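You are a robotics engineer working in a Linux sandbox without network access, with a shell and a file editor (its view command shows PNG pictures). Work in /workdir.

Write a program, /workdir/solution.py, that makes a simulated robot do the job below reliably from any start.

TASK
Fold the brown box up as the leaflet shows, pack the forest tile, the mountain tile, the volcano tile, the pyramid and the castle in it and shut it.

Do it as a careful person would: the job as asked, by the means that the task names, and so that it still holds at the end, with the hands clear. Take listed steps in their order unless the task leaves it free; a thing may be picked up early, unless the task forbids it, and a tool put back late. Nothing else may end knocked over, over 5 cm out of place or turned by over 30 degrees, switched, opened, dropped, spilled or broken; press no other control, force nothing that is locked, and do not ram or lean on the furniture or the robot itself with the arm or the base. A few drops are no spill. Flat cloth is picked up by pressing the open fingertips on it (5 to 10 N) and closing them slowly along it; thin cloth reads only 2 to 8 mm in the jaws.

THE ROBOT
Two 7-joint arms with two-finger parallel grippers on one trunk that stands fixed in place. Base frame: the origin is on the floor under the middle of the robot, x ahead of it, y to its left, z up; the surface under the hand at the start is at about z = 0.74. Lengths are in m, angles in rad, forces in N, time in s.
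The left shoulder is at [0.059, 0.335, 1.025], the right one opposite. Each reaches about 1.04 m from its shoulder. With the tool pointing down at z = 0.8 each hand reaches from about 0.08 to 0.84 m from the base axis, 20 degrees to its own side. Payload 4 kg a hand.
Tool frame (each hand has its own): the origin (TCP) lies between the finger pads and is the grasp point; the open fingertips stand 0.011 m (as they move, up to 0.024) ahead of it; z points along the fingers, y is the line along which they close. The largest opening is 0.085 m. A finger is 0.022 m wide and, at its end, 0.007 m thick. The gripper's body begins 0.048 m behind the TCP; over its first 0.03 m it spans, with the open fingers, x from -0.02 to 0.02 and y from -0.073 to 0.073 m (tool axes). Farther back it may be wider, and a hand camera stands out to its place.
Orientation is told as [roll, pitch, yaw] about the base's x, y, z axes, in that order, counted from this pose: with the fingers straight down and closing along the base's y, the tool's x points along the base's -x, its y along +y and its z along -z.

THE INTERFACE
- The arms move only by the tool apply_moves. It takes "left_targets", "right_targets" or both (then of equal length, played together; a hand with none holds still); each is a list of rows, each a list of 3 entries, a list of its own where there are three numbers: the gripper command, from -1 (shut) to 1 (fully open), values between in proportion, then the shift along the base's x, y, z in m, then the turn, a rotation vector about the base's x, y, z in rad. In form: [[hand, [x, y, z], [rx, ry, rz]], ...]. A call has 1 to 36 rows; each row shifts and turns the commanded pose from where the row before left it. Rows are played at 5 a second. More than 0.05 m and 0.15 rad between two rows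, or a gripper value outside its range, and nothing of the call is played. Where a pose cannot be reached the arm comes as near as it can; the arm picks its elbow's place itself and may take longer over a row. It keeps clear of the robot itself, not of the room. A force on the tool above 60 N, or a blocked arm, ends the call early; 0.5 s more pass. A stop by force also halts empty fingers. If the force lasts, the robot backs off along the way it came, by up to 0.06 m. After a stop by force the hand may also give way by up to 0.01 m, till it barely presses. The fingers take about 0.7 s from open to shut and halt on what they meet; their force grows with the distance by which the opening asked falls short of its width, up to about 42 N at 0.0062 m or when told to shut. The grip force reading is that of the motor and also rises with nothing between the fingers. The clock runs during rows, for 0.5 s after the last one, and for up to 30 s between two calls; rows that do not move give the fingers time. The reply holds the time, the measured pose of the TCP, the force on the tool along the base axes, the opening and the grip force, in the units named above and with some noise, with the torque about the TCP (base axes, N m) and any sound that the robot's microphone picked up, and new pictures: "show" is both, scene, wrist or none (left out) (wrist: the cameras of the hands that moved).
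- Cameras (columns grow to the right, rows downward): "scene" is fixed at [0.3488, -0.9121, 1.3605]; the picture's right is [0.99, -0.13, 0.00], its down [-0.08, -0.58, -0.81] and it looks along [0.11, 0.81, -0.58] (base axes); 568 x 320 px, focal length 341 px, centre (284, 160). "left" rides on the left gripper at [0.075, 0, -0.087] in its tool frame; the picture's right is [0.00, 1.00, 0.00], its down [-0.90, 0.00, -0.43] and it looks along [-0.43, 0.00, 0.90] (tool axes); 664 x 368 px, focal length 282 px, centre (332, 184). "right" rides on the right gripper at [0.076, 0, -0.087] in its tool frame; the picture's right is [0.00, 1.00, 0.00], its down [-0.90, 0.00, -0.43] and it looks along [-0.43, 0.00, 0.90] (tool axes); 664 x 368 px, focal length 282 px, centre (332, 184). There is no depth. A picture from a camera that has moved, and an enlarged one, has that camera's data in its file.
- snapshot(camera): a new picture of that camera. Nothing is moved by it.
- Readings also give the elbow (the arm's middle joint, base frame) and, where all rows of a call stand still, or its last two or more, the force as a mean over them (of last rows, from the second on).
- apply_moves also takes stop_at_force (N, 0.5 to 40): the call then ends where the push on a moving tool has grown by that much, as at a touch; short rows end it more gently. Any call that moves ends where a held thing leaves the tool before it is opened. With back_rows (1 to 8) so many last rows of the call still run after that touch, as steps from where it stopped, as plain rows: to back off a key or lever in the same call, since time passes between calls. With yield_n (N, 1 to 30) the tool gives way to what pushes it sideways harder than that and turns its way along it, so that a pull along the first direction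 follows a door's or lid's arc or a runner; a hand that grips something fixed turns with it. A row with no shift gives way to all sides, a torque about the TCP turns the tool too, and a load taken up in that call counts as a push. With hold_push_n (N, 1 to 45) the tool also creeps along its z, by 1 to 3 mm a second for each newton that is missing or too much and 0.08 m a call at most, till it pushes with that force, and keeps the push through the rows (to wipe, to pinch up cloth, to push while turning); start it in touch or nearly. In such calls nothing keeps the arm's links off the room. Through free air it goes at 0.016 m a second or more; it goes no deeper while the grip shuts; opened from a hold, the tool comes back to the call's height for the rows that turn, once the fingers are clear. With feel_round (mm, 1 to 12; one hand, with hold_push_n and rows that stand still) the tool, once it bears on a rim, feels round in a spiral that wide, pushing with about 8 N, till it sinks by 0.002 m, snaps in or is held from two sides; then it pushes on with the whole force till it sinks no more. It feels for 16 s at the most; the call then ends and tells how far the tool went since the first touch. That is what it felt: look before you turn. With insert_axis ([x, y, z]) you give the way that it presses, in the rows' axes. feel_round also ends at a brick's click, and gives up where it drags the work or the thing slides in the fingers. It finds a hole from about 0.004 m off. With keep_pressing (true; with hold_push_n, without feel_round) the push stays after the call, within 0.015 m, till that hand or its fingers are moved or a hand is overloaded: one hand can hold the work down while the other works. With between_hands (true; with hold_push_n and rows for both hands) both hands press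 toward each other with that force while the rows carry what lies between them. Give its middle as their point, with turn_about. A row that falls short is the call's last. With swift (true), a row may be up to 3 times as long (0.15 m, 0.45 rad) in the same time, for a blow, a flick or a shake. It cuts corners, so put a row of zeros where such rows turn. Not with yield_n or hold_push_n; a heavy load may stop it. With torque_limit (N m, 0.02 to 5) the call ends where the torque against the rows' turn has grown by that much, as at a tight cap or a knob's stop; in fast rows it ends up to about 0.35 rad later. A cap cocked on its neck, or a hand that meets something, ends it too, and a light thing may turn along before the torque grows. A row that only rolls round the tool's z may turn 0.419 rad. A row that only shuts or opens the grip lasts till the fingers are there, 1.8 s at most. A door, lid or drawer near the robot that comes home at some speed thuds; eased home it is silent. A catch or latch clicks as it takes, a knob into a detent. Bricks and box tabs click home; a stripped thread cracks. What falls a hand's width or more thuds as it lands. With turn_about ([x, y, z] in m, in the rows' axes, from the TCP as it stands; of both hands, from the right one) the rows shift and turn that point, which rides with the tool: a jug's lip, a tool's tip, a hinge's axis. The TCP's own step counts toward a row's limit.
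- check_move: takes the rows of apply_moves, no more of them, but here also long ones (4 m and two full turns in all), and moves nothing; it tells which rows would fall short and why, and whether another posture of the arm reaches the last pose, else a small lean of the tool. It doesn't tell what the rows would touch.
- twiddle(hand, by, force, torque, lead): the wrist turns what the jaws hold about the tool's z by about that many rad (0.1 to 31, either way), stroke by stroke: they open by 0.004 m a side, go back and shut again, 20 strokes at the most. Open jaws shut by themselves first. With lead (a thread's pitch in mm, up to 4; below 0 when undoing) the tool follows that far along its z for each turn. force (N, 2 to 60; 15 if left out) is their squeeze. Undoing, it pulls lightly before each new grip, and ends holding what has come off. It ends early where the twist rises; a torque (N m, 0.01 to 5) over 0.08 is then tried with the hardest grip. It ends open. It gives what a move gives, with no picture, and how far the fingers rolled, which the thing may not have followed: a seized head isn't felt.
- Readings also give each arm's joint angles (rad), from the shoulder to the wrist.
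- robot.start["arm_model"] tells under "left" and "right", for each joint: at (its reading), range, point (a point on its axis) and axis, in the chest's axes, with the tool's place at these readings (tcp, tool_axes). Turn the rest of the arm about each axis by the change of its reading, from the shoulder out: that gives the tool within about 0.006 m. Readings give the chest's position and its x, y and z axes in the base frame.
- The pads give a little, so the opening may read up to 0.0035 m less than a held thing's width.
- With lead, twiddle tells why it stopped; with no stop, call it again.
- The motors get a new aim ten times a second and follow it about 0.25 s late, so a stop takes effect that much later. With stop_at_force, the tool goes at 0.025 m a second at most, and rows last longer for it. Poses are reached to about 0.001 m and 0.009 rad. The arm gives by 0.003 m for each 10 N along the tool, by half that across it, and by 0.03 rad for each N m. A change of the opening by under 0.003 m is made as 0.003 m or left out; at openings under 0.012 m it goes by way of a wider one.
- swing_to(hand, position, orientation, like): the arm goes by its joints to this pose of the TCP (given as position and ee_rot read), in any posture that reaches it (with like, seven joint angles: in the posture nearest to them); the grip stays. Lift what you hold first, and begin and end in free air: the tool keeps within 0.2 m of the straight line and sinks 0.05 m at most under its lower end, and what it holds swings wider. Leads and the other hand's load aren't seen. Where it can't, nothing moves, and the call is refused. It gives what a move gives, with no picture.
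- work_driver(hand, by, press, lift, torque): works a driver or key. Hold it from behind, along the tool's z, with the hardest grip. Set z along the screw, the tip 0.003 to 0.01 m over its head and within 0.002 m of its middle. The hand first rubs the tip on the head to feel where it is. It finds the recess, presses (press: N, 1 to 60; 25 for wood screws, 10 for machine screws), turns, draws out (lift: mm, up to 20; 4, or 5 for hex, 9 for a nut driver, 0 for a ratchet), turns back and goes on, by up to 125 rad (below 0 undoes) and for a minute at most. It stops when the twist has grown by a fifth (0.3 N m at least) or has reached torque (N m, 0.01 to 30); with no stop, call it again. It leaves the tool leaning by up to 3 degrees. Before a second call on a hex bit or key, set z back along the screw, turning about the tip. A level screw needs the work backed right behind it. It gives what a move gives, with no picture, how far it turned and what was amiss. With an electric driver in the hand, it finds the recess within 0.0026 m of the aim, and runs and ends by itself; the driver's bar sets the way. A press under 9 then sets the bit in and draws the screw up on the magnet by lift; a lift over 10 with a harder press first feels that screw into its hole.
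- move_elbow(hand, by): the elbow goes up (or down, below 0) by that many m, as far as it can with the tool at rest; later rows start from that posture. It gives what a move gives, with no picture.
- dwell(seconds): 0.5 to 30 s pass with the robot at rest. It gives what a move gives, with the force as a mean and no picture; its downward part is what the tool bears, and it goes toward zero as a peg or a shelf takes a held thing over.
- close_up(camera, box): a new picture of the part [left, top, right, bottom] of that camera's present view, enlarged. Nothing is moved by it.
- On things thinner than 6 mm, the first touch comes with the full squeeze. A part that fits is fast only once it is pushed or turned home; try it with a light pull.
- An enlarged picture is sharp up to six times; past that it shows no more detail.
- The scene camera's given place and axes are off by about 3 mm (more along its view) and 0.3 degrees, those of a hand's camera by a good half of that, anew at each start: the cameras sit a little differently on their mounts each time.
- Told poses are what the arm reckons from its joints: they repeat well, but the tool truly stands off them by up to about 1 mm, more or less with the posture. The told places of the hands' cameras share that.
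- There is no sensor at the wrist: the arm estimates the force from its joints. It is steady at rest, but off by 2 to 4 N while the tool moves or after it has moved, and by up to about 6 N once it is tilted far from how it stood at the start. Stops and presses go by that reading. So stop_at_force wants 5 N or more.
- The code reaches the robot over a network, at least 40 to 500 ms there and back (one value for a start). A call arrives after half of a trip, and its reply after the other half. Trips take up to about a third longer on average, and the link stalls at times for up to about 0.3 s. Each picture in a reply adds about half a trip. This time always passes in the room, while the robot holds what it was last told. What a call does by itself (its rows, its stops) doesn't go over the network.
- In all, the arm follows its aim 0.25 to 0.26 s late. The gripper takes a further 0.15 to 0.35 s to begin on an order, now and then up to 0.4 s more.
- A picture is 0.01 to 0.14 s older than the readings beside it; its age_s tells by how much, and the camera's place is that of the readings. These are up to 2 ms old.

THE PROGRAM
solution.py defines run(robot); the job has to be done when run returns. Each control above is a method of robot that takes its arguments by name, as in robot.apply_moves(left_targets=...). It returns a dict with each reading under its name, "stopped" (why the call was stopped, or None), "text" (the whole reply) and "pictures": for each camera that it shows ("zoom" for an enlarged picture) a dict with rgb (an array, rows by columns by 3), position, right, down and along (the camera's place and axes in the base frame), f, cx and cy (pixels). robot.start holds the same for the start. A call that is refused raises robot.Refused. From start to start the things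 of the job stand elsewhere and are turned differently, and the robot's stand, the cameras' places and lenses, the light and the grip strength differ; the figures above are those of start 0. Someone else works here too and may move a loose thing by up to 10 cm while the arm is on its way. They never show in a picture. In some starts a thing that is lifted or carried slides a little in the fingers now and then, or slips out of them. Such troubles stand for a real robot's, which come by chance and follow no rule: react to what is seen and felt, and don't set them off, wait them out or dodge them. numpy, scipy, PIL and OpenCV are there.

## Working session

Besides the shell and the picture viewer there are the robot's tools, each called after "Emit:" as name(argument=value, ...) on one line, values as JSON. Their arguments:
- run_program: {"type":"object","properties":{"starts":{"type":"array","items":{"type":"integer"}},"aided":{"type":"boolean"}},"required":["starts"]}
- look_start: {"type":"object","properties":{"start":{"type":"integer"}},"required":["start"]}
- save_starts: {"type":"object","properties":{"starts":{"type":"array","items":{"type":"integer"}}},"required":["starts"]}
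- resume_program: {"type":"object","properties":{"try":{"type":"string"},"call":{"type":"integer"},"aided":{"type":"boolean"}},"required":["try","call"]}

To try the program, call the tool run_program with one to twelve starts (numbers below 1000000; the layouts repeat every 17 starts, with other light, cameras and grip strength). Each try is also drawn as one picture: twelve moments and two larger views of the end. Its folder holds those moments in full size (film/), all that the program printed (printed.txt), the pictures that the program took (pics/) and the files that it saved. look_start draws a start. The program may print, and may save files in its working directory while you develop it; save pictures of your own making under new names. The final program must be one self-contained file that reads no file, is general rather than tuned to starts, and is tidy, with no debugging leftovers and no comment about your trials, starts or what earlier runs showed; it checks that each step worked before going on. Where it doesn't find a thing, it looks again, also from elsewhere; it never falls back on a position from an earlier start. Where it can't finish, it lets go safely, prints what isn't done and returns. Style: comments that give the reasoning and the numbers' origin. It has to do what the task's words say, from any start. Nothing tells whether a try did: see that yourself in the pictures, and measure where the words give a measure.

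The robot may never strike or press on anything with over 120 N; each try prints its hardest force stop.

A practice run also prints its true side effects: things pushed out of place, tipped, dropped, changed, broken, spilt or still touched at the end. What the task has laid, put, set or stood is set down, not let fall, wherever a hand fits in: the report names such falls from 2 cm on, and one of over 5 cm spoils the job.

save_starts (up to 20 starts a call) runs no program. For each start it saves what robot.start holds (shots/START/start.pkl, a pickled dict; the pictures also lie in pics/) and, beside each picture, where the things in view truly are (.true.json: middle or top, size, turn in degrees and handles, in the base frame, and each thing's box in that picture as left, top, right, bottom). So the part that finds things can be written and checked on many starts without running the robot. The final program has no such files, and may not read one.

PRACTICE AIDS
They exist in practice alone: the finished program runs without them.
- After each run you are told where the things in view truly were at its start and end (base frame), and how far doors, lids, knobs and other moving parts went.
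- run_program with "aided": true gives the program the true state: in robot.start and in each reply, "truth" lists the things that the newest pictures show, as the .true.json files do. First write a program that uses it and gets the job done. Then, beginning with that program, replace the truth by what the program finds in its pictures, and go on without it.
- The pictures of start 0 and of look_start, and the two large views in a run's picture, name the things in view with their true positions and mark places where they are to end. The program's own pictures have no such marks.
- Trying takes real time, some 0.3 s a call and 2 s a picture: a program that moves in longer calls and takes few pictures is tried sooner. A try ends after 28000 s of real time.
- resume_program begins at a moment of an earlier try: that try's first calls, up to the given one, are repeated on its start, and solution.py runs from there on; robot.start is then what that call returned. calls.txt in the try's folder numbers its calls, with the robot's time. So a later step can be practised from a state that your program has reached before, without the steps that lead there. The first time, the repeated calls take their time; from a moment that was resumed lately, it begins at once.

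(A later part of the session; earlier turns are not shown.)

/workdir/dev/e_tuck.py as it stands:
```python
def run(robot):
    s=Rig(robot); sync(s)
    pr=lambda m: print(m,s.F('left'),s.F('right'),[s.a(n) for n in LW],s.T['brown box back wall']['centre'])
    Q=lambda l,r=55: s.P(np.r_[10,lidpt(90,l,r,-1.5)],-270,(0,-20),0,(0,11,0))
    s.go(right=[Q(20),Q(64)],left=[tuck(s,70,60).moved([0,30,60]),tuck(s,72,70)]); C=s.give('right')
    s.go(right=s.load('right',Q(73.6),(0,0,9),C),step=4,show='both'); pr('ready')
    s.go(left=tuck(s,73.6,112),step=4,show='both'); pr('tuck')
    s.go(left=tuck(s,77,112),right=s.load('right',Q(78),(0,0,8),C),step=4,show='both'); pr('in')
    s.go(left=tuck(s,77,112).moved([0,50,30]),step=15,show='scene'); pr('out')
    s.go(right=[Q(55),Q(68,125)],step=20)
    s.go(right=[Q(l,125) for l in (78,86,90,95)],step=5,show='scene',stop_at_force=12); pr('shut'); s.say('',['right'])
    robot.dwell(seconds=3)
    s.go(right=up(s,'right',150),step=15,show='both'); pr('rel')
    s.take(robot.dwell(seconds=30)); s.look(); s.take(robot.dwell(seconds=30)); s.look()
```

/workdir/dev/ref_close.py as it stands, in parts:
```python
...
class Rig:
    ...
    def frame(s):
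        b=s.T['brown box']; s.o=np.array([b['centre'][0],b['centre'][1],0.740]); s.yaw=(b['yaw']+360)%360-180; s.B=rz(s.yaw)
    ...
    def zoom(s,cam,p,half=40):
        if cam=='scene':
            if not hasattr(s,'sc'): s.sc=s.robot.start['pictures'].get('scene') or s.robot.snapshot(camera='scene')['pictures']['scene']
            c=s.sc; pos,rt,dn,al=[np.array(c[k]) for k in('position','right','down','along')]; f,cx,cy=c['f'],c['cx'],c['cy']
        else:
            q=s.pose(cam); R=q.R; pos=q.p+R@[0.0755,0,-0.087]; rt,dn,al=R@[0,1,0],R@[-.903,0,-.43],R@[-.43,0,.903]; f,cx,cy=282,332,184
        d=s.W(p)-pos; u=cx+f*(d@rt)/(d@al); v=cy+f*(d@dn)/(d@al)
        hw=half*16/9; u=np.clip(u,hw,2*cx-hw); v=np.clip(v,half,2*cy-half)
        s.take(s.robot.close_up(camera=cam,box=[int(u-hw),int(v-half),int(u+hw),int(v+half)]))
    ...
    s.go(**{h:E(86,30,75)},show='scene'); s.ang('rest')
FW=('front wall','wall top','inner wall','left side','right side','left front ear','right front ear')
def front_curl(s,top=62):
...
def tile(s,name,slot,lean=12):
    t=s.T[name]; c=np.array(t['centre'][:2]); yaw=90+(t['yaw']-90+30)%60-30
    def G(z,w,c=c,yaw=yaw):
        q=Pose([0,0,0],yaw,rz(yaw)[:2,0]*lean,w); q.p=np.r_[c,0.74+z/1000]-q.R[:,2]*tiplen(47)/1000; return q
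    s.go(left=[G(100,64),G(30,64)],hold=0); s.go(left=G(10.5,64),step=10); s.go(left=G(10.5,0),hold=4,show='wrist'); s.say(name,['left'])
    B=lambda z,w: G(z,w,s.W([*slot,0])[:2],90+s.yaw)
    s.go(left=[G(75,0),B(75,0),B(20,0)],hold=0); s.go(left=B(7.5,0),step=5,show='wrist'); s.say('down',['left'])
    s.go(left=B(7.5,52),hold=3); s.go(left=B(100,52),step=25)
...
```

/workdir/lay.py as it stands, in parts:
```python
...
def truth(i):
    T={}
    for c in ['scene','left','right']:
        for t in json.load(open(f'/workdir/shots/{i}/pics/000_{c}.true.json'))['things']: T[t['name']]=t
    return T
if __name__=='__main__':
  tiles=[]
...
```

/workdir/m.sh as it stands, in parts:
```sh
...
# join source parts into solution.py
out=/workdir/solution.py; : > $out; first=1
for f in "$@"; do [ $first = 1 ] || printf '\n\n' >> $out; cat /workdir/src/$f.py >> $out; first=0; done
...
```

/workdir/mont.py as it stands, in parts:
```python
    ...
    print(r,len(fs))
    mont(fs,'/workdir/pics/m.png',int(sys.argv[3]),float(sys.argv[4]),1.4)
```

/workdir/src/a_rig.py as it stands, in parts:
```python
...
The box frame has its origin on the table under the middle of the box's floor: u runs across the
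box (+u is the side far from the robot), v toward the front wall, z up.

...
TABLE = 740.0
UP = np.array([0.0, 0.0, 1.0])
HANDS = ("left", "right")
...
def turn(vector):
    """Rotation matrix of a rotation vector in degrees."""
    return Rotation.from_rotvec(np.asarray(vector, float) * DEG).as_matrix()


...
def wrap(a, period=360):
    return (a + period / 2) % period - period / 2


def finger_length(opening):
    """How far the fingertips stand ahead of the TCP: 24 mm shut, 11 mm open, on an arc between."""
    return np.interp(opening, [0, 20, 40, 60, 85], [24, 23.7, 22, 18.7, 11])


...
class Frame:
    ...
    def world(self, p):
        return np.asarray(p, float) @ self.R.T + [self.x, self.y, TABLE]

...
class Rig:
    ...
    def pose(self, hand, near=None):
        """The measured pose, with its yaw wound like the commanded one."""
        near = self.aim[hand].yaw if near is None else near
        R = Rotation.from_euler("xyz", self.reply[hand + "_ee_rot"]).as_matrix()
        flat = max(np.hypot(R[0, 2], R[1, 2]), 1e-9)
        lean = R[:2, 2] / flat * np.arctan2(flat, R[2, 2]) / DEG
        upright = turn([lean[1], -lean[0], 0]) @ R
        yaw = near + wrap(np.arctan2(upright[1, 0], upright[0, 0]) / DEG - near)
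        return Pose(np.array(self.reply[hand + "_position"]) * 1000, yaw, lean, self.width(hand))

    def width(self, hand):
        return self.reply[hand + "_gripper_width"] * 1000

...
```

```bash
cd /workdir && cat > src/b_see.py <<'E'
# ---------------------------------------------------------------------------------------------
# The box as a model, and fitting it to the hand cameras' pictures

CARD = 3.0
SIDE = {1: "far", -1: "near"}
END = {1: "front", -1: "back"}


def panel_table():
    """name: (parent, a point of the hinge, the way out from it, convex outlines when flat).

    Measured on enlarged pictures of the flat blank.
    """
    def strip(u0, v0, u1, v1):
        return [(u0, v0), (u1, v1), (-u1, v1), (-u0, v0)]

    def mirrored(k, *outline):
        return [(k * u, v) for u, v in outline]

    tabs = [mirrored(k, (37, 185), (70.5, 185), (70.5, 188.3), (37, 188.3)) for k in SIDE]
    panels = {
        "floor": (None, None, None, [strip(96.5, -81.5, 96.5, 82)]),
        "front wall": ("floor", (0, 82), (0, 1), [strip(98.2, 82, 98.2, 131.5)]),
        "wall top": ("front wall", (0, 131.5), (0, 1), [strip(94.3, 131.5, 94.3, 138)]),
        "inner wall": ("wall top", (0, 138), (0, 1), [strip(94, 138, 91, 185.3)] + tabs),
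        "back wall": ("floor", (0, -81.5), (0, -1), [strip(96.5, -81.5, 96.5, -130)]),
        "lid": ("back wall", (0, -130), (0, -1), [strip(92.5, -130, 92.5, -283)]),
        "flap": ("lid", (0, -283), (0, -1), [strip(85, -283, 74, -324.5)])}
    for k, side in SIDE.items():
        panels[f"{side} side"] = ("floor", (k * 96.5, 0), (k, 0), [mirrored(
            k, (96.5, -79), (145.5, -79), (145.5, 79), (96.5, 79))])
        panels[f"{side} front ear"] = (f"{side} side", (0, 78.5), (0, 1), [mirrored(
            k, (99.8, 78.5), (143.5, 78.5), (143.5, 118), (133.6, 138.4), (99.8, 138.4))])
        panels[f"{side} back ear"] = (f"{side} side", (0, -78.5), (0, -1), [mirrored(
            k, (99.2, -78.5), (143, -78.5), (143, -115), (132.8, -134.5), (99.2, -134.5))])
        panels[f"{side} wing"] = ("lid", (k * 92, 0), (k, 0), [mirrored(
            k, (92.5, -137.2), (99.2, -138.4), (106.4, -143.2), (114.7, -151.6), (122, -163),
            (131.8, -181.3), (131.8, -261.7), (92.5, -275.8))])
    return panels


PANELS = panel_table()
HINGES = list(PANELS)[1:]


class Box(Frame):
    """The box's place on the table and the angle of each hinge (0 is flat, 90 folded in)."""

    def __init__(self, x, y, yaw, angles=None):
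        super().__init__(x, y, yaw)
        self.angles = {**dict.fromkeys(HINGES, 0.0), **(angles or {})}

    def placed(self, x, y, yaw):
        return Box(x, y, yaw, self.angles)

    def folded(self, angles):
        return Box(self.x, self.y, self.yaw, {**self.angles, **angles})

    def slabs(self):
        """The corners of every convex piece of card, in the base frame."""
        placing, slabs = {}, []
        for name, (parent, hinge, out, outlines) in PANELS.items():
            R, t = self.R, self.world([0, 0, 0])
            if parent:
                R0, t0 = placing[parent]
                at = np.array([*hinge, CARD / 2])
                R = R0 @ turn([out[1] * self.angles[name], -out[0] * self.angles[name], 0])
                t = t0 + R0 @ at - R @ at
            placing[name] = R, t
            slabs += [np.array([(*p, z) for z in (0, CARD) for p in outline]) @ R.T + t
                      for outline in outlines]
        return slabs


def sample(image, pixels, outside=0.0):
    """Bilinear values of an image at an array of (column, row)."""
    at = np.asarray(pixels, np.float32).reshape(-1, pixels.shape[-2], 2)
    values = cv2.remap(image, at, None, cv2.INTER_LINEAR, borderValue=outside)
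    return values.reshape(pixels.shape[:-1] + image.shape[2:])


def filled(shape, point_sets):
    """Mask of the convex hulls of some sets of pixels."""
    mask = np.zeros(shape, np.uint8)
    for points in point_sets:
        corners = np.round(np.clip(points, -2e4, 2e4) * 8).astype(np.int32)
        cv2.fillConvexPoly(mask, cv2.convexHull(corners), 1, shift=3)
    return mask


def arm_balls(rig, hand, whole):
    """(x, y, z, radius) of balls that cover a hand's fingers, or its whole arm up to the elbow."""
    q = rig.pose(hand)
    end, half = finger_length(q.opening), q.opening / 2
    balls = [(x, k * y, z, r) for k in SIDE for y, z, r, xs in (
        (half + 3, end - 4, 8, (-6, 6)), (half + 3, end - 14, 9, (-6, 6)),
        (half + 5, end - 26, 12, (-5, 5)), (half + 13, end - 42, 19, (0,)),
        (half * 0.7 + 22, end - 62, 25, (0,))) for x in xs]
    if whole:
        balls += [(0, 0, z, 52) for z in range(-85, -330, -40)]
        balls += [(x, y, -100, 36) for x in (45, 76) for y in (-40, 0, 40)]
    balls = np.array(balls, float)
    balls[:, :3] = q.p + balls[:, :3] @ q.R.T
    if whole:
        forearm = np.linspace(q.wrist, np.array(rig.reply[hand + "_elbow"]) * 1000, 8)
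        balls = np.vstack([balls, np.c_[forearm, np.full(8, 60)]])
    return balls


class View:
    """One picture of a hand camera.

    `brown` is log(red / blue): shadows leave it alone, and whatever the colour cast the table
    reads -0.1 to 0.15 and the card 0.47 more. `mount` is how far the camera truly sits off its
    told place, as a shift and a turn in its own axes.
    """

    def __init__(self, picture, hand, mount, balls):
        self.hand, self.mount = hand, mount
        self.rgb = picture["rgb"].astype(np.float32) + 4
        self.shape = self.rgb.shape[:2]
        self.place = np.array(picture["position"]) * 1000
        self.axes = np.array([picture[key] for key in ("right", "down", "along")])
        self.f, self.centre = picture["f"], np.array([picture["cx"], picture["cy"]]) - 0.5
        self.brown = np.log(self.rgb[..., 0] / self.rgb[..., 2])
        self.clear = self._not_behind(balls)
        light = cv2.blur(self.rgb[..., 1], (3, 3))
        # 1 on card, -1 on the table, 0 where the robot or darkness hides which it is.
        self.card = (np.clip((cv2.blur(self.brown, (3, 3)) - 0.27) / 0.15, -1, 1)
                     * self.clear * np.clip((light - 25) / 20, 0, 1))

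    def _not_behind(self, balls):
        rows, columns = np.mgrid[1.5:self.shape[0]:4, 1.5:self.shape[1]:4]
        rays = self.rays(np.dstack([columns, rows]))
        centres = balls[:, :3] - self.place
        along = np.maximum(rays @ centres.T, 0)
        clear = np.all(np.sum(centres ** 2, 1) - along ** 2 > balls[:, 3] ** 2, -1)
        return cv2.resize(clear.astype(np.float32), self.shape[::-1])

    def rays(self, pixels):
        d = np.concatenate([(pixels - self.centre) / self.f, np.ones_like(pixels[..., :1])], -1)
        return d / np.linalg.norm(d, axis=-1, keepdims=True) @ turn(self.mount[3:]).T @ self.axes

    def depth(self, points):
        return (points - self.place) @ self.axes[2]

    def project(self, points, mount=None):
        mount = self.mount if mount is None else mount
        c = ((points - self.place) @ self.axes.T - mount[:3]) @ turn(mount[3:])
        return c[..., :2] / np.maximum(c[..., 2:], 1) * self.f + self.centre

    def covered(self, slabs):
        return filled(self.shape, [self.project(s) for s in slabs if self.depth(s).min() > 15])

    def outline(self, slabs):
        """Points where the card should stand out against the table, 5 pixels apart.

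        Each is given as two corners, its share of the way between them, and its outward normal.
        """
        found, first = [], 0
        for slab in slabs:
            pixels = self.project(slab)
            if self.depth(slab).min() > 15:
                hull = cv2.convexHull(pixels.astype(np.float32), returnPoints=False)[:, 0]
                for a, b in zip(hull, np.roll(hull, -1)):
                    d = pixels[b] - pixels[a]
                    length = np.linalg.norm(d)
                    for t in np.arange(3, min(length, 3000) - 2.5, 5) / max(length, 1):
                        found.append((first + a, first + b, t, d[1] / length, -d[0] / length))
            first += len(slab)
        found = np.array(found).reshape(-1, 5)
        ends, share, normals = found[:, :2].astype(int), found[:, 2:3], found[:, 3:]
        if len(found):
            at = between(self.project(np.vstack(slabs)), ends, share)
            across = at[:, None] + normals[:, None] * np.array([-4, 1.5, 3, 5])[:, None]
            covered = self.covered(slabs).astype(np.float32)
            keep = ((sample(self.clear, across).min(1) > 0.9)
                    & (sample(covered, across[:, 2:]).max(1) < 0.1))
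            ends, share, normals = ends[keep], share[keep], normals[keep]
        return ends, share, normals

    def edges(self, at, normals, reach):
        """How far along each normal card turns into table; nan where it doesn't within reach."""
        steps = np.arange(-reach - 4, reach + 5)
        line = at[:, None] + normals[:, None] * steps[:, None]
        along = normals[:, None, ::-1] * [1, -1]
        brown = np.mean([sample(self.brown, line + along * k) for k in (-1.5, 0, 1.5)], 0)
        card = sample(self.card, line)

        def beside(values, offsets):
            return np.mean([values[:, 4 + k:len(steps) - 4 + k] for k in offsets], 0)

        inner, outer = beside(brown, (-3, -2)), beside(brown, (2, 3))
        real = (beside(card, (-3, -2)) > 0.3) & (beside(card, (2, 3, 4)) < -0.5)
        sharp = beside(brown, (-3, -2, -1)) - beside(brown, (1, 2, 3))
        best = np.argmax(np.where(real, sharp * (1 - 0.3 * abs(steps[4:-4]) / reach), -1), 1)
        pick = np.arange(len(at)), best
        share = (beside(brown, (-1, 0, 1)) - outer)[pick] / np.maximum((inner - outer)[pick], 0.1)
        return np.where(real[pick], steps[4:-4][best] + 3 * (np.clip(share, 0, 1) - 0.5), np.nan)


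def between(pixels, ends, share):
    return pixels[ends[:, 0]] * (1 - share) + pixels[ends[:, 1]] * share


def fit_box(views, box, loose, mounts=None):
    """Move the model until its outline lies on the card's edges in all views.

    `loose` tells by how many degrees a hinge may be off; the others are trusted to 1.5. Given
    `mounts`, those are fitted too. Returns the box and the share of its outline that was found,
    which is 0 where the views leave its place open.
    """
    prior = np.r_[box.x, box.y, box.yaw, [box.angles[h] for h in HINGES], np.zeros(12)]
    # The mounts' spread is the stated one; 0.001 keeps them where they are.
    spread = np.r_[30, 30, 10, [loose.get(h, 1.5) for h in HINGES],
                   np.tile([2, 2, 3, 0.2, 0.2, 0.2], 2) if mounts else np.full(12, 0.001)]
    first = {hand: 3 + len(HINGES) + 6 * k for k, hand in enumerate(HANDS)}

    def model(values):
        return Box(*values[:3], dict(zip(HINGES, values[3:])))

    def pixels(values):
        corners = np.vstack(model(values).slabs())
        return [view.project(corners, view.mount + values[first[view.hand]:][:6]) for view in views]

    values = prior.copy()
    count = len(values) if mounts else first["left"]
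    for reach in (16, 12, 8, 5, 3, 3):
        now = pixels(values)
        nudged = [pixels(values + 0.05 * unit) for unit in np.eye(len(values))[:count]]
        slabs, slopes, misses = model(values).slabs(), [], []
        for i, view in enumerate(views):
            ends, share, normals = view.outline(slabs)
            if len(ends):
                at = between(now[i], ends, share)
                misses.append(view.edges(at, normals, reach))
                slopes.append(np.transpose([np.sum((between(p[i], ends, share) - at) * normals, 1)
                                            for p in nudged]) / 0.05)
        if not misses:
            return box, 0.0
        miss, slope = np.concatenate(misses), np.vstack(slopes)
        seen = ~np.isnan(miss)
        miss, slope, change = miss[seen], slope[seen], np.zeros(count)
        for _ in range(6):
            # Neighbouring points err alike, so each counts as good to 1.5 pixels only.
            weight = 1 / (1 + ((miss - slope @ change) / (reach / 4)) ** 2) ** 2 / 1.5 ** 2
            normal = slope.T * weight @ slope + np.diag(spread[:count] ** -2.0)
            pull = slope.T * weight @ miss + ((prior - values) / spread ** 2)[:count]
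            change = np.linalg.solve(normal, pull)
        values[:count] += change
    doubt = np.sqrt(np.diag(np.linalg.inv(normal)))
    found = np.sum(abs(miss - slope @ change) < 1.5) / len(seen) * (doubt[:2].max() < 2)
    if mounts and found > 0.6:
        for hand in HANDS:
            mounts[hand] += values[first[hand]:][:6]
    return model(values), found


def scan_hinges(views, box, choices):
    """The choice of hinge angles whose picture covers most card and least table."""
    def score(angles):
        slabs = box.folded(angles).slabs()
        return sum(np.sum(view.covered(slabs) * view.card) for view in views)
    return box.folded(max(choices, key=score))


def search_box(views, box, span, turns):
    """The best place for the box within `span` of where it is thought to be, to about 4 mm."""
    cell, half = 4, 100
    steps = np.arange(-half - span // cell, half + span // cell + 1) * cell
    ground = np.dstack([*np.meshgrid(box.x + steps, box.y + steps), np.full((len(steps),) * 2, TABLE)])
    maps = [sample(view.card, view.project(ground)) for view in views]
    best = (-np.inf, box)
    for yaw in box.yaw + np.asarray(turns):
        slabs, score = box.placed(box.x, box.y, yaw).slabs(), 0
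        for view, ground_map in zip(views, maps):
            # What the card hides of the table from this camera, against a rim of bare table.
            eye = view.place - UP * TABLE
            hidden = [eye[:2] + (s[:, :2] - eye[:2]) * eye[2] / np.maximum(view.place[2] - s[:, 2:], 20)
                      for s in slabs]
            mask = filled((2 * half + 1,) * 2, [(h - [box.x, box.y]) / cell + half for h in hidden])
            pattern = 3.0 * mask - 2.0 * cv2.dilate(mask, np.ones((9, 9)))
            score = score + cv2.matchTemplate(ground_map, pattern.astype(np.float32), cv2.TM_CCORR)
        row, column = np.unravel_index(np.argmax(score), score.shape)
        if score[row, column] > best[0]:
            best = score[row, column], box.placed(*ground[row + half, column + half, :2], wrap(yaw))
    return best[1]
E
cat > dev/t_see.py <<'E'
import pickle,sys,time,numpy as np,cv2
from PIL import Image
sys.path.insert(0,'/workdir')
def load(*parts):
    g={}; exec(compile('\n'.join(open(f'/workdir/src/{p}.py').read() for p in parts),'src','exec'),g); return g
def draw(g,view,box,gain=1.4):
    im=(255*np.clip((view.rgb-4)/255,0,1)**(1/gain)).astype('u1').copy()
    im[view.clear<.5]=im[view.clear<.5]//2+np.array([0,0,90],'u1')
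    if box is not None:
        sl=box.slabs(); e,s,n=view.outline(sl)
        if len(e):
            at=g['between'](view.project(np.vstack(sl)),e,s); m=view.edges(at,n,3)
            for p,d in zip(at,m): cv2.circle(im,(int(round(p[0])),int(round(p[1]))),1,(255,0,0) if np.isnan(d) else (0,255,0) if abs(d)<1.5 else (255,255,0),-1)
    return im
def grid(ims,cols,scale=1,out='/workdir/pics/m.png'):
    ims=list(ims); ims+=[ims[0]*0]*(-len(ims)%cols)
    m=np.vstack([np.hstack(ims[k:k+cols]) for k in range(0,len(ims),cols)])
    Image.fromarray(m).resize((int(m.shape[1]*scale),int(m.shape[0]*scale)),Image.LANCZOS).save(out)
class FakeRig:
    def __init__(s,g,reply): s.g=g; s.reply=reply
    def pose(s,h): return s.g['Rig'].pose(s,h,0)
    def width(s,h): return s.reply[h+'_gripper_width']*1000
def views_of(g,reply,mounts,hands=('left','right')):
    r=FakeRig(g,reply)
    return [g['View'](reply['pictures'][h],h,mounts[h],np.vstack([g['arm_balls'](r,o,o!=h) for o in g['HANDS']])) for h in hands]
if __name__=='__main__':
    np.set_printoptions(precision=2,suppress=True,linewidth=200)
    g=load('a_rig','b_see'); ims=[]
    for s in (20,22,30,32):
        b,o=pickle.load(open(f'runs/053_start{s}/survey.pkl','rb')); M={h:np.zeros(6) for h in g['HANDS']}
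        t=time.time(); V=sum([views_of(g,r,M) for r in o],[]); t1=time.time()
        B=g['search_box'](V[:4],g['Box'](500,-150,0),300,range(-180,180,6)); t2=time.time()
        tr=np.array([b['centre'][0]*1000,b['centre'][1]*1000,g['wrap'](b['yaw']-180)]); e=lambda B: np.array([B.x,B.y,B.yaw])-tr
        print(s,'coarse',e(B))
        B,q=g['fit_box'](V[:4],B,{}); print('  fit',e(B),round(q,2)); t3=time.time()
        B,q=g['fit_box'](V,B,dict.fromkeys(g['HINGES'],.3),M); print('  cal',e(B),round(q,2),M, np.array(list(B.angles.values())))
        for v in V: B1,q=g['fit_box']([v],B,{}); print('     one',e(B1),round(q,2))
        print('  time',t1-t,t2-t1,t3-t2)
        if s==22: ims=[draw(g,v,B) for v in V]
    grid(ims,2)
E
python3 dev/t_see.py
```

```text
20 coarse [ 0.  0. -1.]
  fit [2.42 0.98 0.44] 0.68
  cal [1.15 1.49 0.73] 0.84 {'left': array([-0.55, -1.24,  0.62,  0.04,  0.33, -0.29]), 'right': array([ 0.81, -0.84,  0.81, -0.11,  0.06, -0.28])} [-0.4  -0.31 -0.3  -0.04 -0.03  0.23  0.05  0.06  0.13 -0.08 -0.84 -0.37  0.05  0.1 ]
     one [0.96 1.02 0.6 ] 1.0
     one [-0.14 -2.91  0.71] 0.82
     one [1.53 2.75 0.76] 0.86
     one [1.21 0.95 0.62] 0.85
     one [0.8  1.5  0.51] 1.0
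     one [1.35 0.96 0.58] 0.79
  time 0.12793898582458496 0.7084481716156006 0.1226663589477539
22 coarse [ 4. -4. -2.]
  fit [-1.   -0.18 -0.43] 0.8
  cal [-0.57 -0.58 -0.28] 0.93 {'left': array([ 0.87, -0.1 ,  0.26,  0.09,  0.09, -0.19]), 'right': array([-0.25, -1.43,  3.26, -0.04,  0.17, -0.22])} [ 0.38  0.21  0.19  0.84  0.2  -0.4   1.19  0.08  0.55  0.67  1.38  0.37  0.77  0.01]
     one [-0.48 -0.55 -0.11] 0.92
     one [-0.16 -0.83 -0.37] 1.0
     one [-0.84 -0.3  -0.33] 0.98
     one [-0.32 -0.32 -0.5 ] 0.94
     one [-0.48 -0.55 -0.17] 0.95
     one [-0.48 -0.75 -0.3 ] 0.88
  time 0.06919050216674805 0.713792085647583 0.12278556823730469
30 coarse [0. 0. 2.]
  fit [ 1.8  -0.88  0.15] 0.71
  cal [-0.25 -0.7  -0.08] 0.96 {'left': array([ 2.9 ,  0.9 , -2.65,  0.1 , -0.11,  0.14]), 'right': array([ 2.62, -1.8 ,  1.14, -0.26,  0.2 ,  0.09])} [ 0.   -0.02 -0.03  0.08 -0.08 -0.11 -1.14  0.07 -0.74  0.06  0.03 -0.22 -0.05  0.16]
     one [-0.07 -0.16 -0.04] 0.96
     one [-0.4  -0.29 -0.11] 1.0
     one [-0.99 -4.44 -0.32] 0.96
     one [-0.55 -0.08 -0.13] 1.0
     one [-0.08 -0.57  0.05] 1.0
     one [-0.23 -0.6  -0.08] 0.98
  time 0.04249930381774902 0.7008676528930664 0.12054753303527832
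32 coarse [-1.  0.  1.]
  fit [ 0.1   1.41 -0.19] 0.7
  cal [-0.58  0.61  0.23] 0.89 {'left': array([-1.87, -0.98, -1.42,  0.02,  0.17, -0.29]), 'right': array([ 1.6 ,  2.41,  5.45,  0.05,  0.08, -0.33])} [-0.23 -0.1  -0.08  0.13 -0.13 -0.47  0.15  0.08 -0.18  0.18 -0.69 -0.01 -0.7   0.06]
     one [-0.56  0.07  0.19] 0.98
     one [0.01 0.96 0.06] 1.0
     one [-0.77  0.76  0.15] 0.84
     one [-0.64  1.7  -0.04] 0.97
     one [-0.71  0.72  0.24] 0.76
     one [-0.11  0.59  0.14] 0.9
  time 0.044133901596069336 0.7070682048797607 0.1305220127105713
```

View /workdir/pics/m.png

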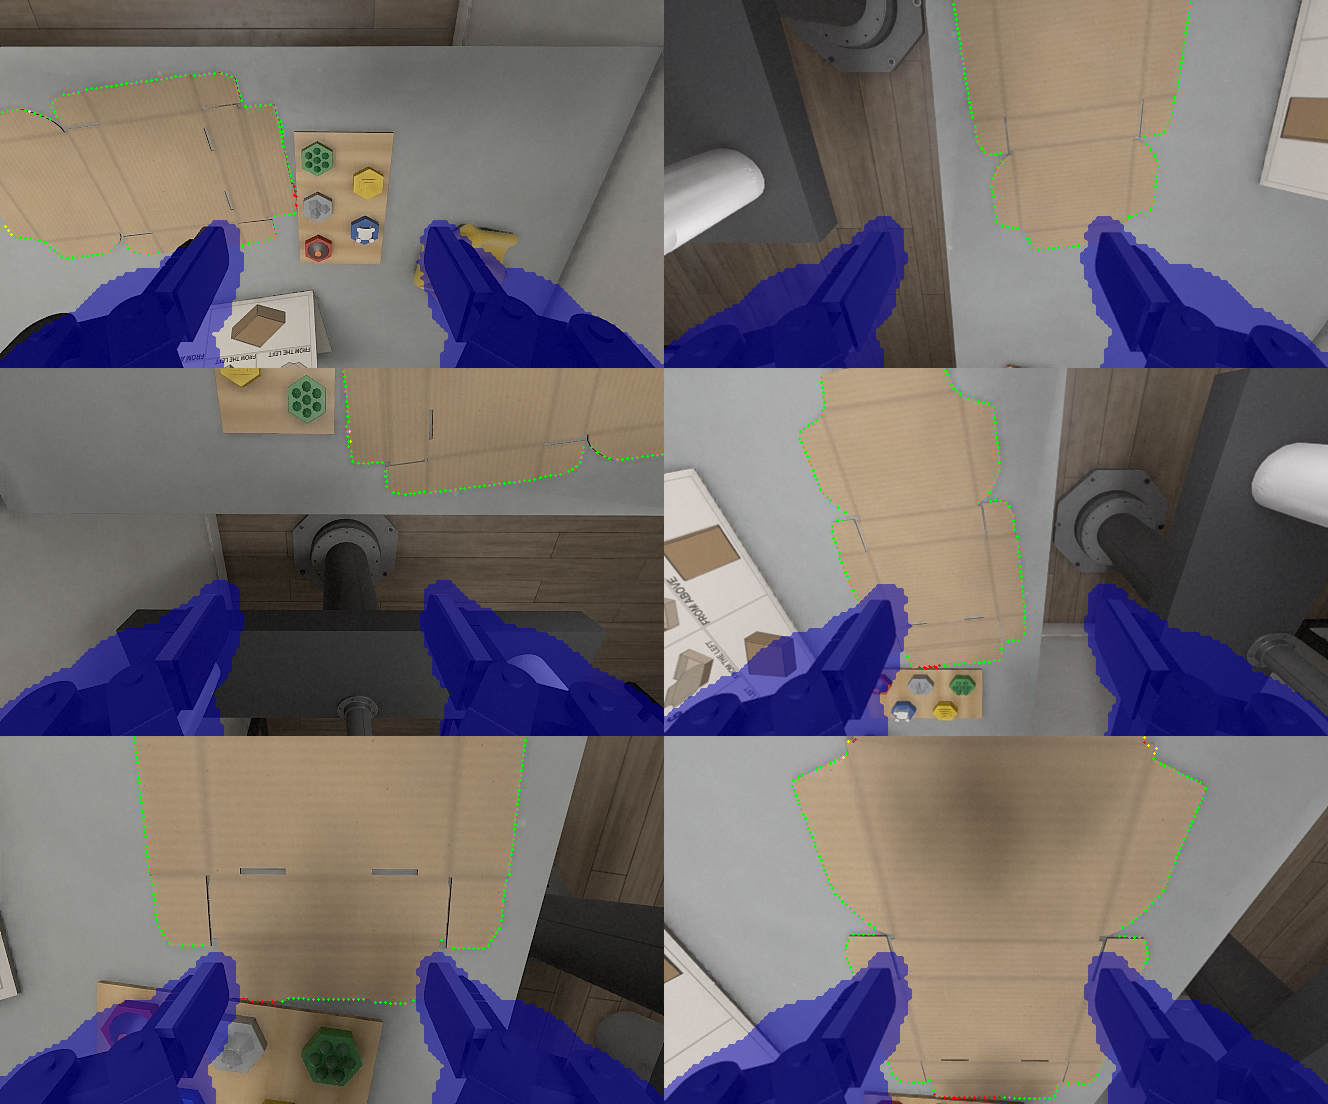

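```bash
cd /workdir && python3 - <<'E'
import pickle,numpy as np
from lay import truth
names={}
for i in range(17):
    for k,t in truth(i).items():
        if not k.startswith('brown box'): names.setdefault(k,[]).append((i,t['centre'],t['size']))
for k,v in names.items(): print(k,len(v),v[0])
for s in (20,22,30,32):
    b,o=pickle.load(open(f'runs/053_start{s}/survey.pkl','rb'))
    print(s,{t['name']:t['centre'] for r in o for t in r['truth'] if not t['name'].startswith('brown box') and 'tile' not in t['name']})
print([t for t in o[1]['truth'] if t['name'] in('brown box lid flap','castle')])
E
python3 - <<'E'
from PIL import Image
import numpy as np
ims=[np.array(Image.open(f'/workdir/shots/{i}/pics/000_scene.png').convert('RGB')) for i in (0,3,5,7,11,13)]
Image.fromarray(np.vstack([np.hstack(ims[:3]),np.hstack(ims[3:])])).save('/workdir/pics/m.png')
E
```

```text
Traceback (most recent call last):
  File "<stdin>", line 6, in <module>
KeyError: 'size'
```

View /workdir/pics/m.png

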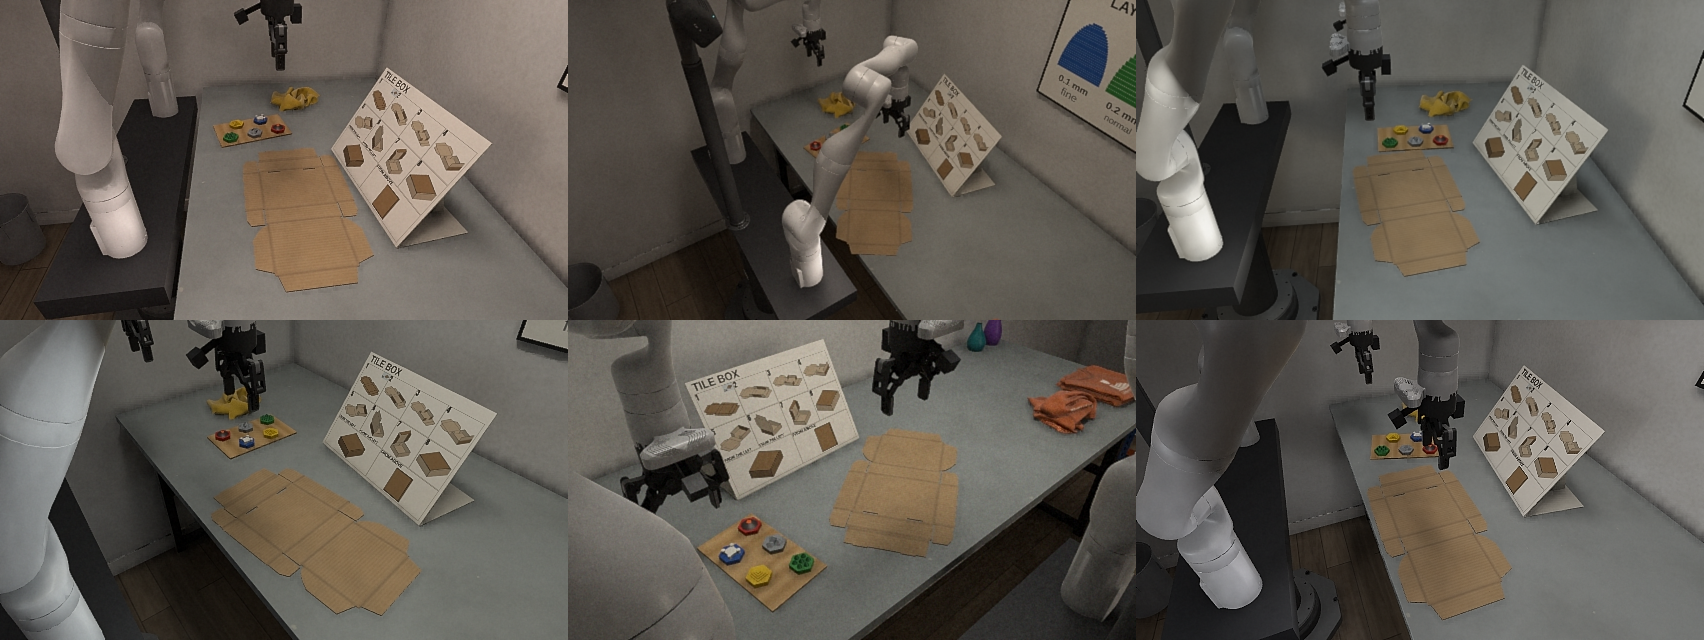

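```bash
cd /workdir && python3 - <<'E'
import pickle,numpy as np
from lay import truth
names={}
for i in range(17):
    for k,t in truth(i).items():
        if not k.startswith('brown box'): names.setdefault(k,[]).append((i,{a:b for a,b in t.items() if a not in('name','box')}))
for k,v in names.items(): print(k,len(v),v[0])
b,o=pickle.load(open(f'runs/053_start20/survey.pkl','rb'))
print([t for t in o[1]['truth'] if t['name'] in('brown box lid flap','brown box left side')])
print([t['name'] for t in o[1]['truth']])
E
```

```text
forest tile 17 (0, {'centre': [0.307, 0.087, 0.756], 'size': [0.054, 0.047, 0.02], 'yaw': -167.0, 'tilt': 0, 'foot_top_z': [0.746, 0.766]})
mountain tile 17 (0, {'centre': [0.39, 0.106, 0.756], 'size': [0.054, 0.047, 0.02], 'yaw': -167.0, 'tilt': 0, 'foot_top_z': [0.746, 0.766]})
volcano tile 17 (0, {'centre': [0.473, 0.124, 0.756], 'size': [0.054, 0.047, 0.021], 'yaw': -167.0, 'tilt': 0, 'foot_top_z': [0.746, 0.767]})
pyramid 17 (0, {'centre': [0.329, 0.174, 0.756], 'size': [0.054, 0.047, 0.021], 'yaw': -167.0, 'tilt': 0, 'foot_top_z': [0.746, 0.767]})
castle 17 (0, {'centre': [0.417, 0.193, 0.756], 'size': [0.054, 0.047, 0.021], 'yaw': -167.0, 'tilt': 0, 'foot_top_z': [0.746, 0.767]})
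flannel 8 (0, {'centre': [0.576, 0.35, 0.756], 'corners': [[0.498, 0.281, 0.741], [0.585, 0.267, 0.758], [0.692, 0.4, 0.741], [0.49, 0.436, 0.744]], 'top_z': 0.789, 'own_corners': [[0.692, 0.4, 0.741], [0.628, 0.317, 0.741], [0.498, 0.281, 0.741], [0.502, 0.431, 0.741]], 'lies_open': 0.33})
tile board 10 (0, {'centre': [0.382, 0.145, 0.743], 'size': [0.15, 0.25, 0.006], 'yaw': -77.0, 'tilt': 0, 'foot_top_z': [0.74, 0.746]})
[]
['brown box', 'forest tile', 'brown box inside', 'mountain tile', 'volcano tile', 'pyramid', 'castle', 'brown box right front ear', 'brown box left lid wing', 'brown box left back ear', 'tile board', 'brown box wall top', 'brown box front wall', 'brown box inner wall', 'brown box right side', 'brown box lid']
```

```bash
cd /workdir && for r in 026 027 028 047 048; do echo "== $r"; sed -n '/^def run/,$p' runs/${r}_start0/solution.py; done; grep -n "STOP\|TXT" runs/027_start0/printed.txt | head; cat runs/047_start0/printed.txt | cut -c1-170 | head -60
```

```text
== 026
def run(robot):
    s=Rig(robot); s.frame()
    drag(s,0.39,-0.2,0)
    H=lambda z: s.P([0,50,z],90,(0,35),0,(0,11,0))
    s.go(left=[H(200),H(30)],right=s.P([-100,-60,150],-270,(0,0),85))
    s.press('left',H(3))
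    side(s,-1,157,12); s.frame(); side(s,1,157,12); s.frame()
    ear(s,'right',1,-1,-180,148); ear(s,'right',-1,-1,-180,148)
    s.go(left=s.P([0,80,120],90,(0,35),0),right=s.P([0,-60,120],-180,(0,-25),0),step=20)
    sync(s)
    s.go(left=s.P([60,140,120],0,(0,0),0))
    s.press('right',s.P([0,-55,3],-180,(0,-25),0,(0,-7,0))); sync(s)
    ear(s,'left',1,1,0,over=142,t=2); s.frame()
    ear(s,'left',-1,1,180,over=142,t=2); s.frame()
    front_curl(s)
== 027
def run(robot):
    s=Rig(robot); sync(s)
    ear(s,'right',1,-1); s.frame(); ear(s,'right',-1,-1)
    s.go(left=s.P([0,80,120],90,(0,35),0),right=s.P([0,-60,120],-180,(0,-25),0),step=20)
    sync(s)
    s.go(left=s.P([60,140,120],90,(0,0),0))
    s.press('right',s.P([0,-55,3],-180,(0,-25),0,(0,-7,0))); sync(s)
    ear(s,'left',1,1,over=145,t=2); s.frame()
    ear(s,'left',-1,1,over=145,t=2); s.frame()
    front_curl(s)
== 028
def run(robot):
    s=Rig(robot); sync(s)
    s.press('right',s.P([0,-55,3],-180,(0,-25),0,(0,-7,0))); sync(s)
    ear(s,'left',1,1,over=145,t=2); s.frame()
    ear(s,'left',-1,1,over=145,t=2); s.frame()
    front_curl(s); s.frame(); front_roll(s)
== 047
def run(robot):
    s=Rig(robot); sync(s)
    s.go(left=s.P([0,78.8,110],0,(0,0),85),step=25); s.resync('left'); s.go(right=up(s,'right',150)); s.resync('right')
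    s.go(right=s.P([40,-300,150],-270,(0,-5),60)); sync(s)
    H=lambda z: s.P([0,-170,z],180,(0,38),0,(0,4,0))
    s.go(left=[s.P([0,0,130],180,(0,20),0),H(110)],show='both'); s.frame(); s.press('left',H(3),42); sync(s)
    for k in (1,-1):
        P=lambda r,z: s.P([k*(92+r),-196,z],-270,(5*k,0),60,(30*k,0,0))
        sweep(s,'right',P,40,hook(s,'right',P,40,(k,0,0),5.5,axial=14),104,2); s.frame()
    flap(s,172,0)
    s.go(right=s.P([0,-320,120],-180,(0,-5),55))
    s.go(left=[H(15),H(110)],step=20); sync(s)
    H=lambda z: s.P([0,15,z],90,(0,25),0,(0,9,0))
    s.go(left=H(100),show='both'); s.frame(); s.press('left',H(3),30)
    lid_hook(s); back_up(s)
    s.go(right=s.P([40,-300,150],-180,(0,-30),0))
    s.go(left=[H(15),H(130)],step=20,show='both'); s.frame(); s.ang()
== 048
def run(robot):
    s=Rig(robot); sync(s)
    H=lambda z: s.P([0,0,z],90,(0,20),0,(0,9,0))
    s.go(left=H(100)); s.press('left',H(3),30)
    back_up(s)
    s.go(right=s.P([40,-330,150],-180,(0,-30),0))
    s.go(left=[H(15),H(130)],step=20); sync(s)
    for n,sl in zip(TILES,SLOTS): tile(s,n,sl)
    s.go(left=s.P([0,20,120],90,(0,15),85),show='both'); s.ang()
    for n in TILES: print(n,s.B.T@(np.array(s.T[n]['centre'])-s.o)*1000,s.T[n]['yaw'],s.T[n]['tilt'])
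  STOP stopped in row 10 (left hand): the arm was blocked (hand on something 
278s press | l [   1.5 -172.     6. ] e[0. 0. 0.] F[2.7 0.  3.7] w0
   df [-1.4 -0.6  2.7]
  edge -2.3 z -1.0 [12.9 -1.4  3.9]
  edge -2.6 z -1.2 [14.7 -1.2  5. ]
  bias [ 0.9  0.  -1. ]
  hooked [ 8.7 -3.2  7.8]   ANG  lbe=86 llw=59 ls=89 rbe=86 rs=89 ([0.464, -0.167, 0.742], 180.0, 0)
   ANG up lbe=86 llw=27 ls=89 rbe=86 rs=89 ([0.464, -0.167, 0.742], 180.0, 0)
[ 4.  -0.1 -1.3]    ANG over lbe=86 llw=104 ls=89 rbe=86 rs=89 ([0.464, -0.167, 0.742], 180.0, 0)
   ANG rest lbe=86 llw=58 ls=89 rbe=86 rs=89 ([0.464, -0.167, 0.742], 180.0, 0)
  edge 0.3 z -0.4 [-9.   0.1 10.4]
  edge -1.0 z -0.7 [-13.2   0.    5.1]
  bias [ 3.  -0.7  2.2]
  hooked [-12.3  -2.1   6.2]   ANG  fw=89 iw=95 lbe=86 llw=58 ls=89 rbe=86 rlw=49 rs=89 wt=84 ([0.465, -0.167, 0.742], 180.0, 0)
   ANG up iw=95 lbe=86 llw=58 ls=89 rbe=86 rlw=21 rs=89 ([0.465, -0.167, 0.742], 180.0, 0)
[-5.1  0.7  0.6]    ANG over iw=95 lbe=86 llw=58 ls=89 rbe=86 rlw=99 rs=89 wt=84 ([0.465, -0.167, 0.742], 180.0, 0)
   ANG rest iw=95 lbe=86 llw=58 ls=89 rbe=86 rlw=55 rs=89 wt=84 ([0.465, -0.167, 0.742], 180.0, 0)
  edge -1.5 z -0.2 [ -2.  -13.4   7.4]
  edge -1.8 z -0.3 [ -2.7 -15.8   7. ]
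  bias [0.1 0.5 0.7]
  hooked [ -1.6 -12.6  10.5]   ANG  lbe=86 lf=59 llw=58 ls=89 rbe=86 rlw=55 rs=89 ([0.465, -0.167, 0.742], 180.0, 0)
   ANG up lbe=86 lf=27 llw=58 ls=89 rbe=86 rlw=55 rs=89 ([0.465, -0.167, 0.742], 180.0, 0)
[-3.3 -2.6  4.8]    ANG over lbe=86 lf=172 llw=58 ls=89 rbe=86 rlw=55 rs=89 ([0.465, -0.167, 0.742], 180.0, 0)
   ANG rest lbe=86 lf=91 llw=58 ls=89 rbe=86 rlw=55 rs=89 ([0.465, -0.167, 0.742], 180.0, 0)
357s press | l [-0.1  6.7  7.3] e[ 5.  -5.  22.2] F[ 1.8  0.4 32.7] w0
   df [-0.6  1.9 31.9]
  lid edge [-0.6 -9.4  3.6]
  lid up [ 0.4 -8.4  5.1]   ANG  fw=89 iw=95 lf=91 lid=40 ls=89 rbe=86 rfe=90 rs=89 wt=84 ([0.464, -0.166, 0.741], 180.0, 0)
   ANG rest fw=89 iw=95 lbe=86 lf=91 ls=89 rbe=86 rfe=90 rs=89 wt=84 ([0.464, -0.166, 0.741], 180.0, 0)
[-1.  -2.5 -1.6]   ANG back bw=69 fw=89 iw=95 lf=91 lid=45 ls=89 rfe=90 rs=89 wt=84 ([0.464, -0.166, 0.741], 180.0, 0)
   ANG rest fw=89 iw=95 lbe=86 lf=91 lid=21 ls=89 rbe=86 rfe=90 rs=89 wt=84 ([0.464, -0.166, 0.741], 180.0, 0)
   ANG  fw=89 iw=95 lf=91 lid=21 ls=89 rbe=86 rfe=90 rs=89 wt=84 ([0.464, -0.165, 0.741], 180.0, 0)
```

```bash
cd /workdir && grep -o "the arm was blocked.*" runs/047_start0/printed.txt | head -2; sed -n 100,112p runs/047_start0/calls.txt; grep -rhno "stopped in row[^|]*" runs/*/printed.txt | sed 's/[0-9.]\+/N/g' | sort | uniq -c | sort -rn | head; grep -rh "TXT" runs/*/printed.txt | sed 's/[0-9.]\+/N/g' | cut -c1-200| sort | uniq -c | sort -rn | head -12; cat runs/048_start0/printed.txt | cut -c1-200 | tail -32
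```

```text
the arm was blocked (hand on something 
100 256.7 s apply_moves
101 258.2 s apply_moves
102 260.0 s apply_moves
103 260.4 s snapshot
104 262.2 s apply_moves
105 263.5 s apply_moves
106 266.3 s apply_moves
107 266.5 s snapshot
108 273.3 s apply_moves
109 275.1 s apply_moves
110 278.3 s apply_moves
111 280.8 s apply_moves
112 281.0 s snapshot
      5 N:stopped in row N (right hand): the force on the tool changed by as much as was asked; the commanded pose now lies on the row's line, as far along as the tool got
      3 N:stopped in row N (right hand): the held thing left the tool; the commanded pose is now the measured one
      2 N:stopped in row N (left hand): the held thing left the tool; the commanded pose is now the measured one
      2 N:stopped in row N (left hand): the force on the tool changed by as much as was asked; the commanded pose now lies on the row's line, as far along as the tool got
      1 N:stopped in row N (right hand): the held thing left the tool; the comma
      1 N:stopped in row N (right hand): the force on the tool passed its limit 
      1 N:stopped in row N (left hand): the held thing left the tool; the comman
      1 N:stopped in row N (left hand): the force on the tool passed its limit at N N (the readings are from after the stop); the commanded pose is now the mea
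      1 N:stopped in row N (left hand): the force on the tool passed its limit at N N (the readings are from after the stop); the commanded pose is now the me
      1 N:stopped in row N (left hand): the arm was blocked (hand on something 
     13   TXT stops so far: N, the hardest at N N
     11   TXT right joints allow a turn about the tool's z of: [N, -N]
      5   TXT left joints allow a turn about the tool's z of: [N, -N]
      3   TXT the right wrist leant on something, up to N N
      2   TXT left joints allow a turn about the tool's z of: [N, -N] / right joints allow a turn about the tool's z of: [N, -N]
      1   TXT right hand out of reach, approached as far as the arm can: row N (row N: joint N at its end (N is at the shoulder); short by N m and N rad)
      1   TXT heard: click, click
396s press | l [ 0.1 -8.5  6.2] e[ 5.2 -5.6 22.8] F[ 0.9  3.1 31.7] w0
   df [-2.3  1.6 29.6]
[-2.1 -6.   3.5]   ANG back bw=90 fw=89 iw=95 lbe=90 lid=15 ls=89 rbe=90 rs=89 wt=84 ([0.464, -0.165, 0.741], 180.0, 0)
   ANG rest bw=46 fw=89 iw=95 lbe=86 lf=92 lid=22 ls=89 rbe=86 rfe=90 rs=89 wt=84 ([0.464, -0.165, 0.741], -180.0, 0)
429s forest tile | l [-156.1  250.7   10.4] e[-0.2 -0.2 -0.1] F[1.7 0.2 0.7] w47
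  STOP stopped in row 12 (left hand): the held thing left the tool; the commanded pose is now the measured one
434s down | l [ 37.2 -46.5   5. ] e[0.2 0.2 0.6] F[1.6 0.6 3.9] w0
445s mountain tile | l [-73.2 270.4  10.7] e[-0.2  0.6  0.2] F[-0.4  2.   2.2] w47
450s down | l [-37.8 -46.3   7.9] e[-0.8 -0.2  0.4] F[3.5 2.  5. ] w47
460s volcano tile | l [  9.7 288.2   9.5] e[-0.3  0.3 -1. ] F[2.9 1.  0.6] w47
465s down | l [ 2.2 -8.6 25.6] e[ 2.  -4.2 18.1] F[-0.6  2.3 25. ] w47
477s pyramid | l [-134.3  338.     9.7] e[-0.3  0.1 -0.8] F[ 2.  -0.9  0.9] w47
482s down | l [38.5 36.3 17.7] e[ 1.6 -1.3 10.2] F[-1.   4.4 17.4] w47
492s castle | l [-45.8 357.4   9.3] e[ 0.2  0.5 -1.2] F[1.8 0.2 1.3] w47
497s down | l [-35.1  35.2  17.2] e[ 1.6 -2.4  9.7] F[-1.2  5.7 18.6] w47
   ANG  bw=45 fw=89 iw=95 lbe=86 ls=89 rbe=86 rfe=90 rs=89 wt=84 ([0.464, -0.164, 0.741], 180.0, 0)
forest tile [ 0.  8. 13.] -154.0 0
mountain tile [-40. -47.  13.] -150.0 0
volcano tile [  9. -25.  24.] -154.0 29
pyramid [40. 37. 20.] -150.0 15
castle [-36.  38.  20.] -151.0 17
```

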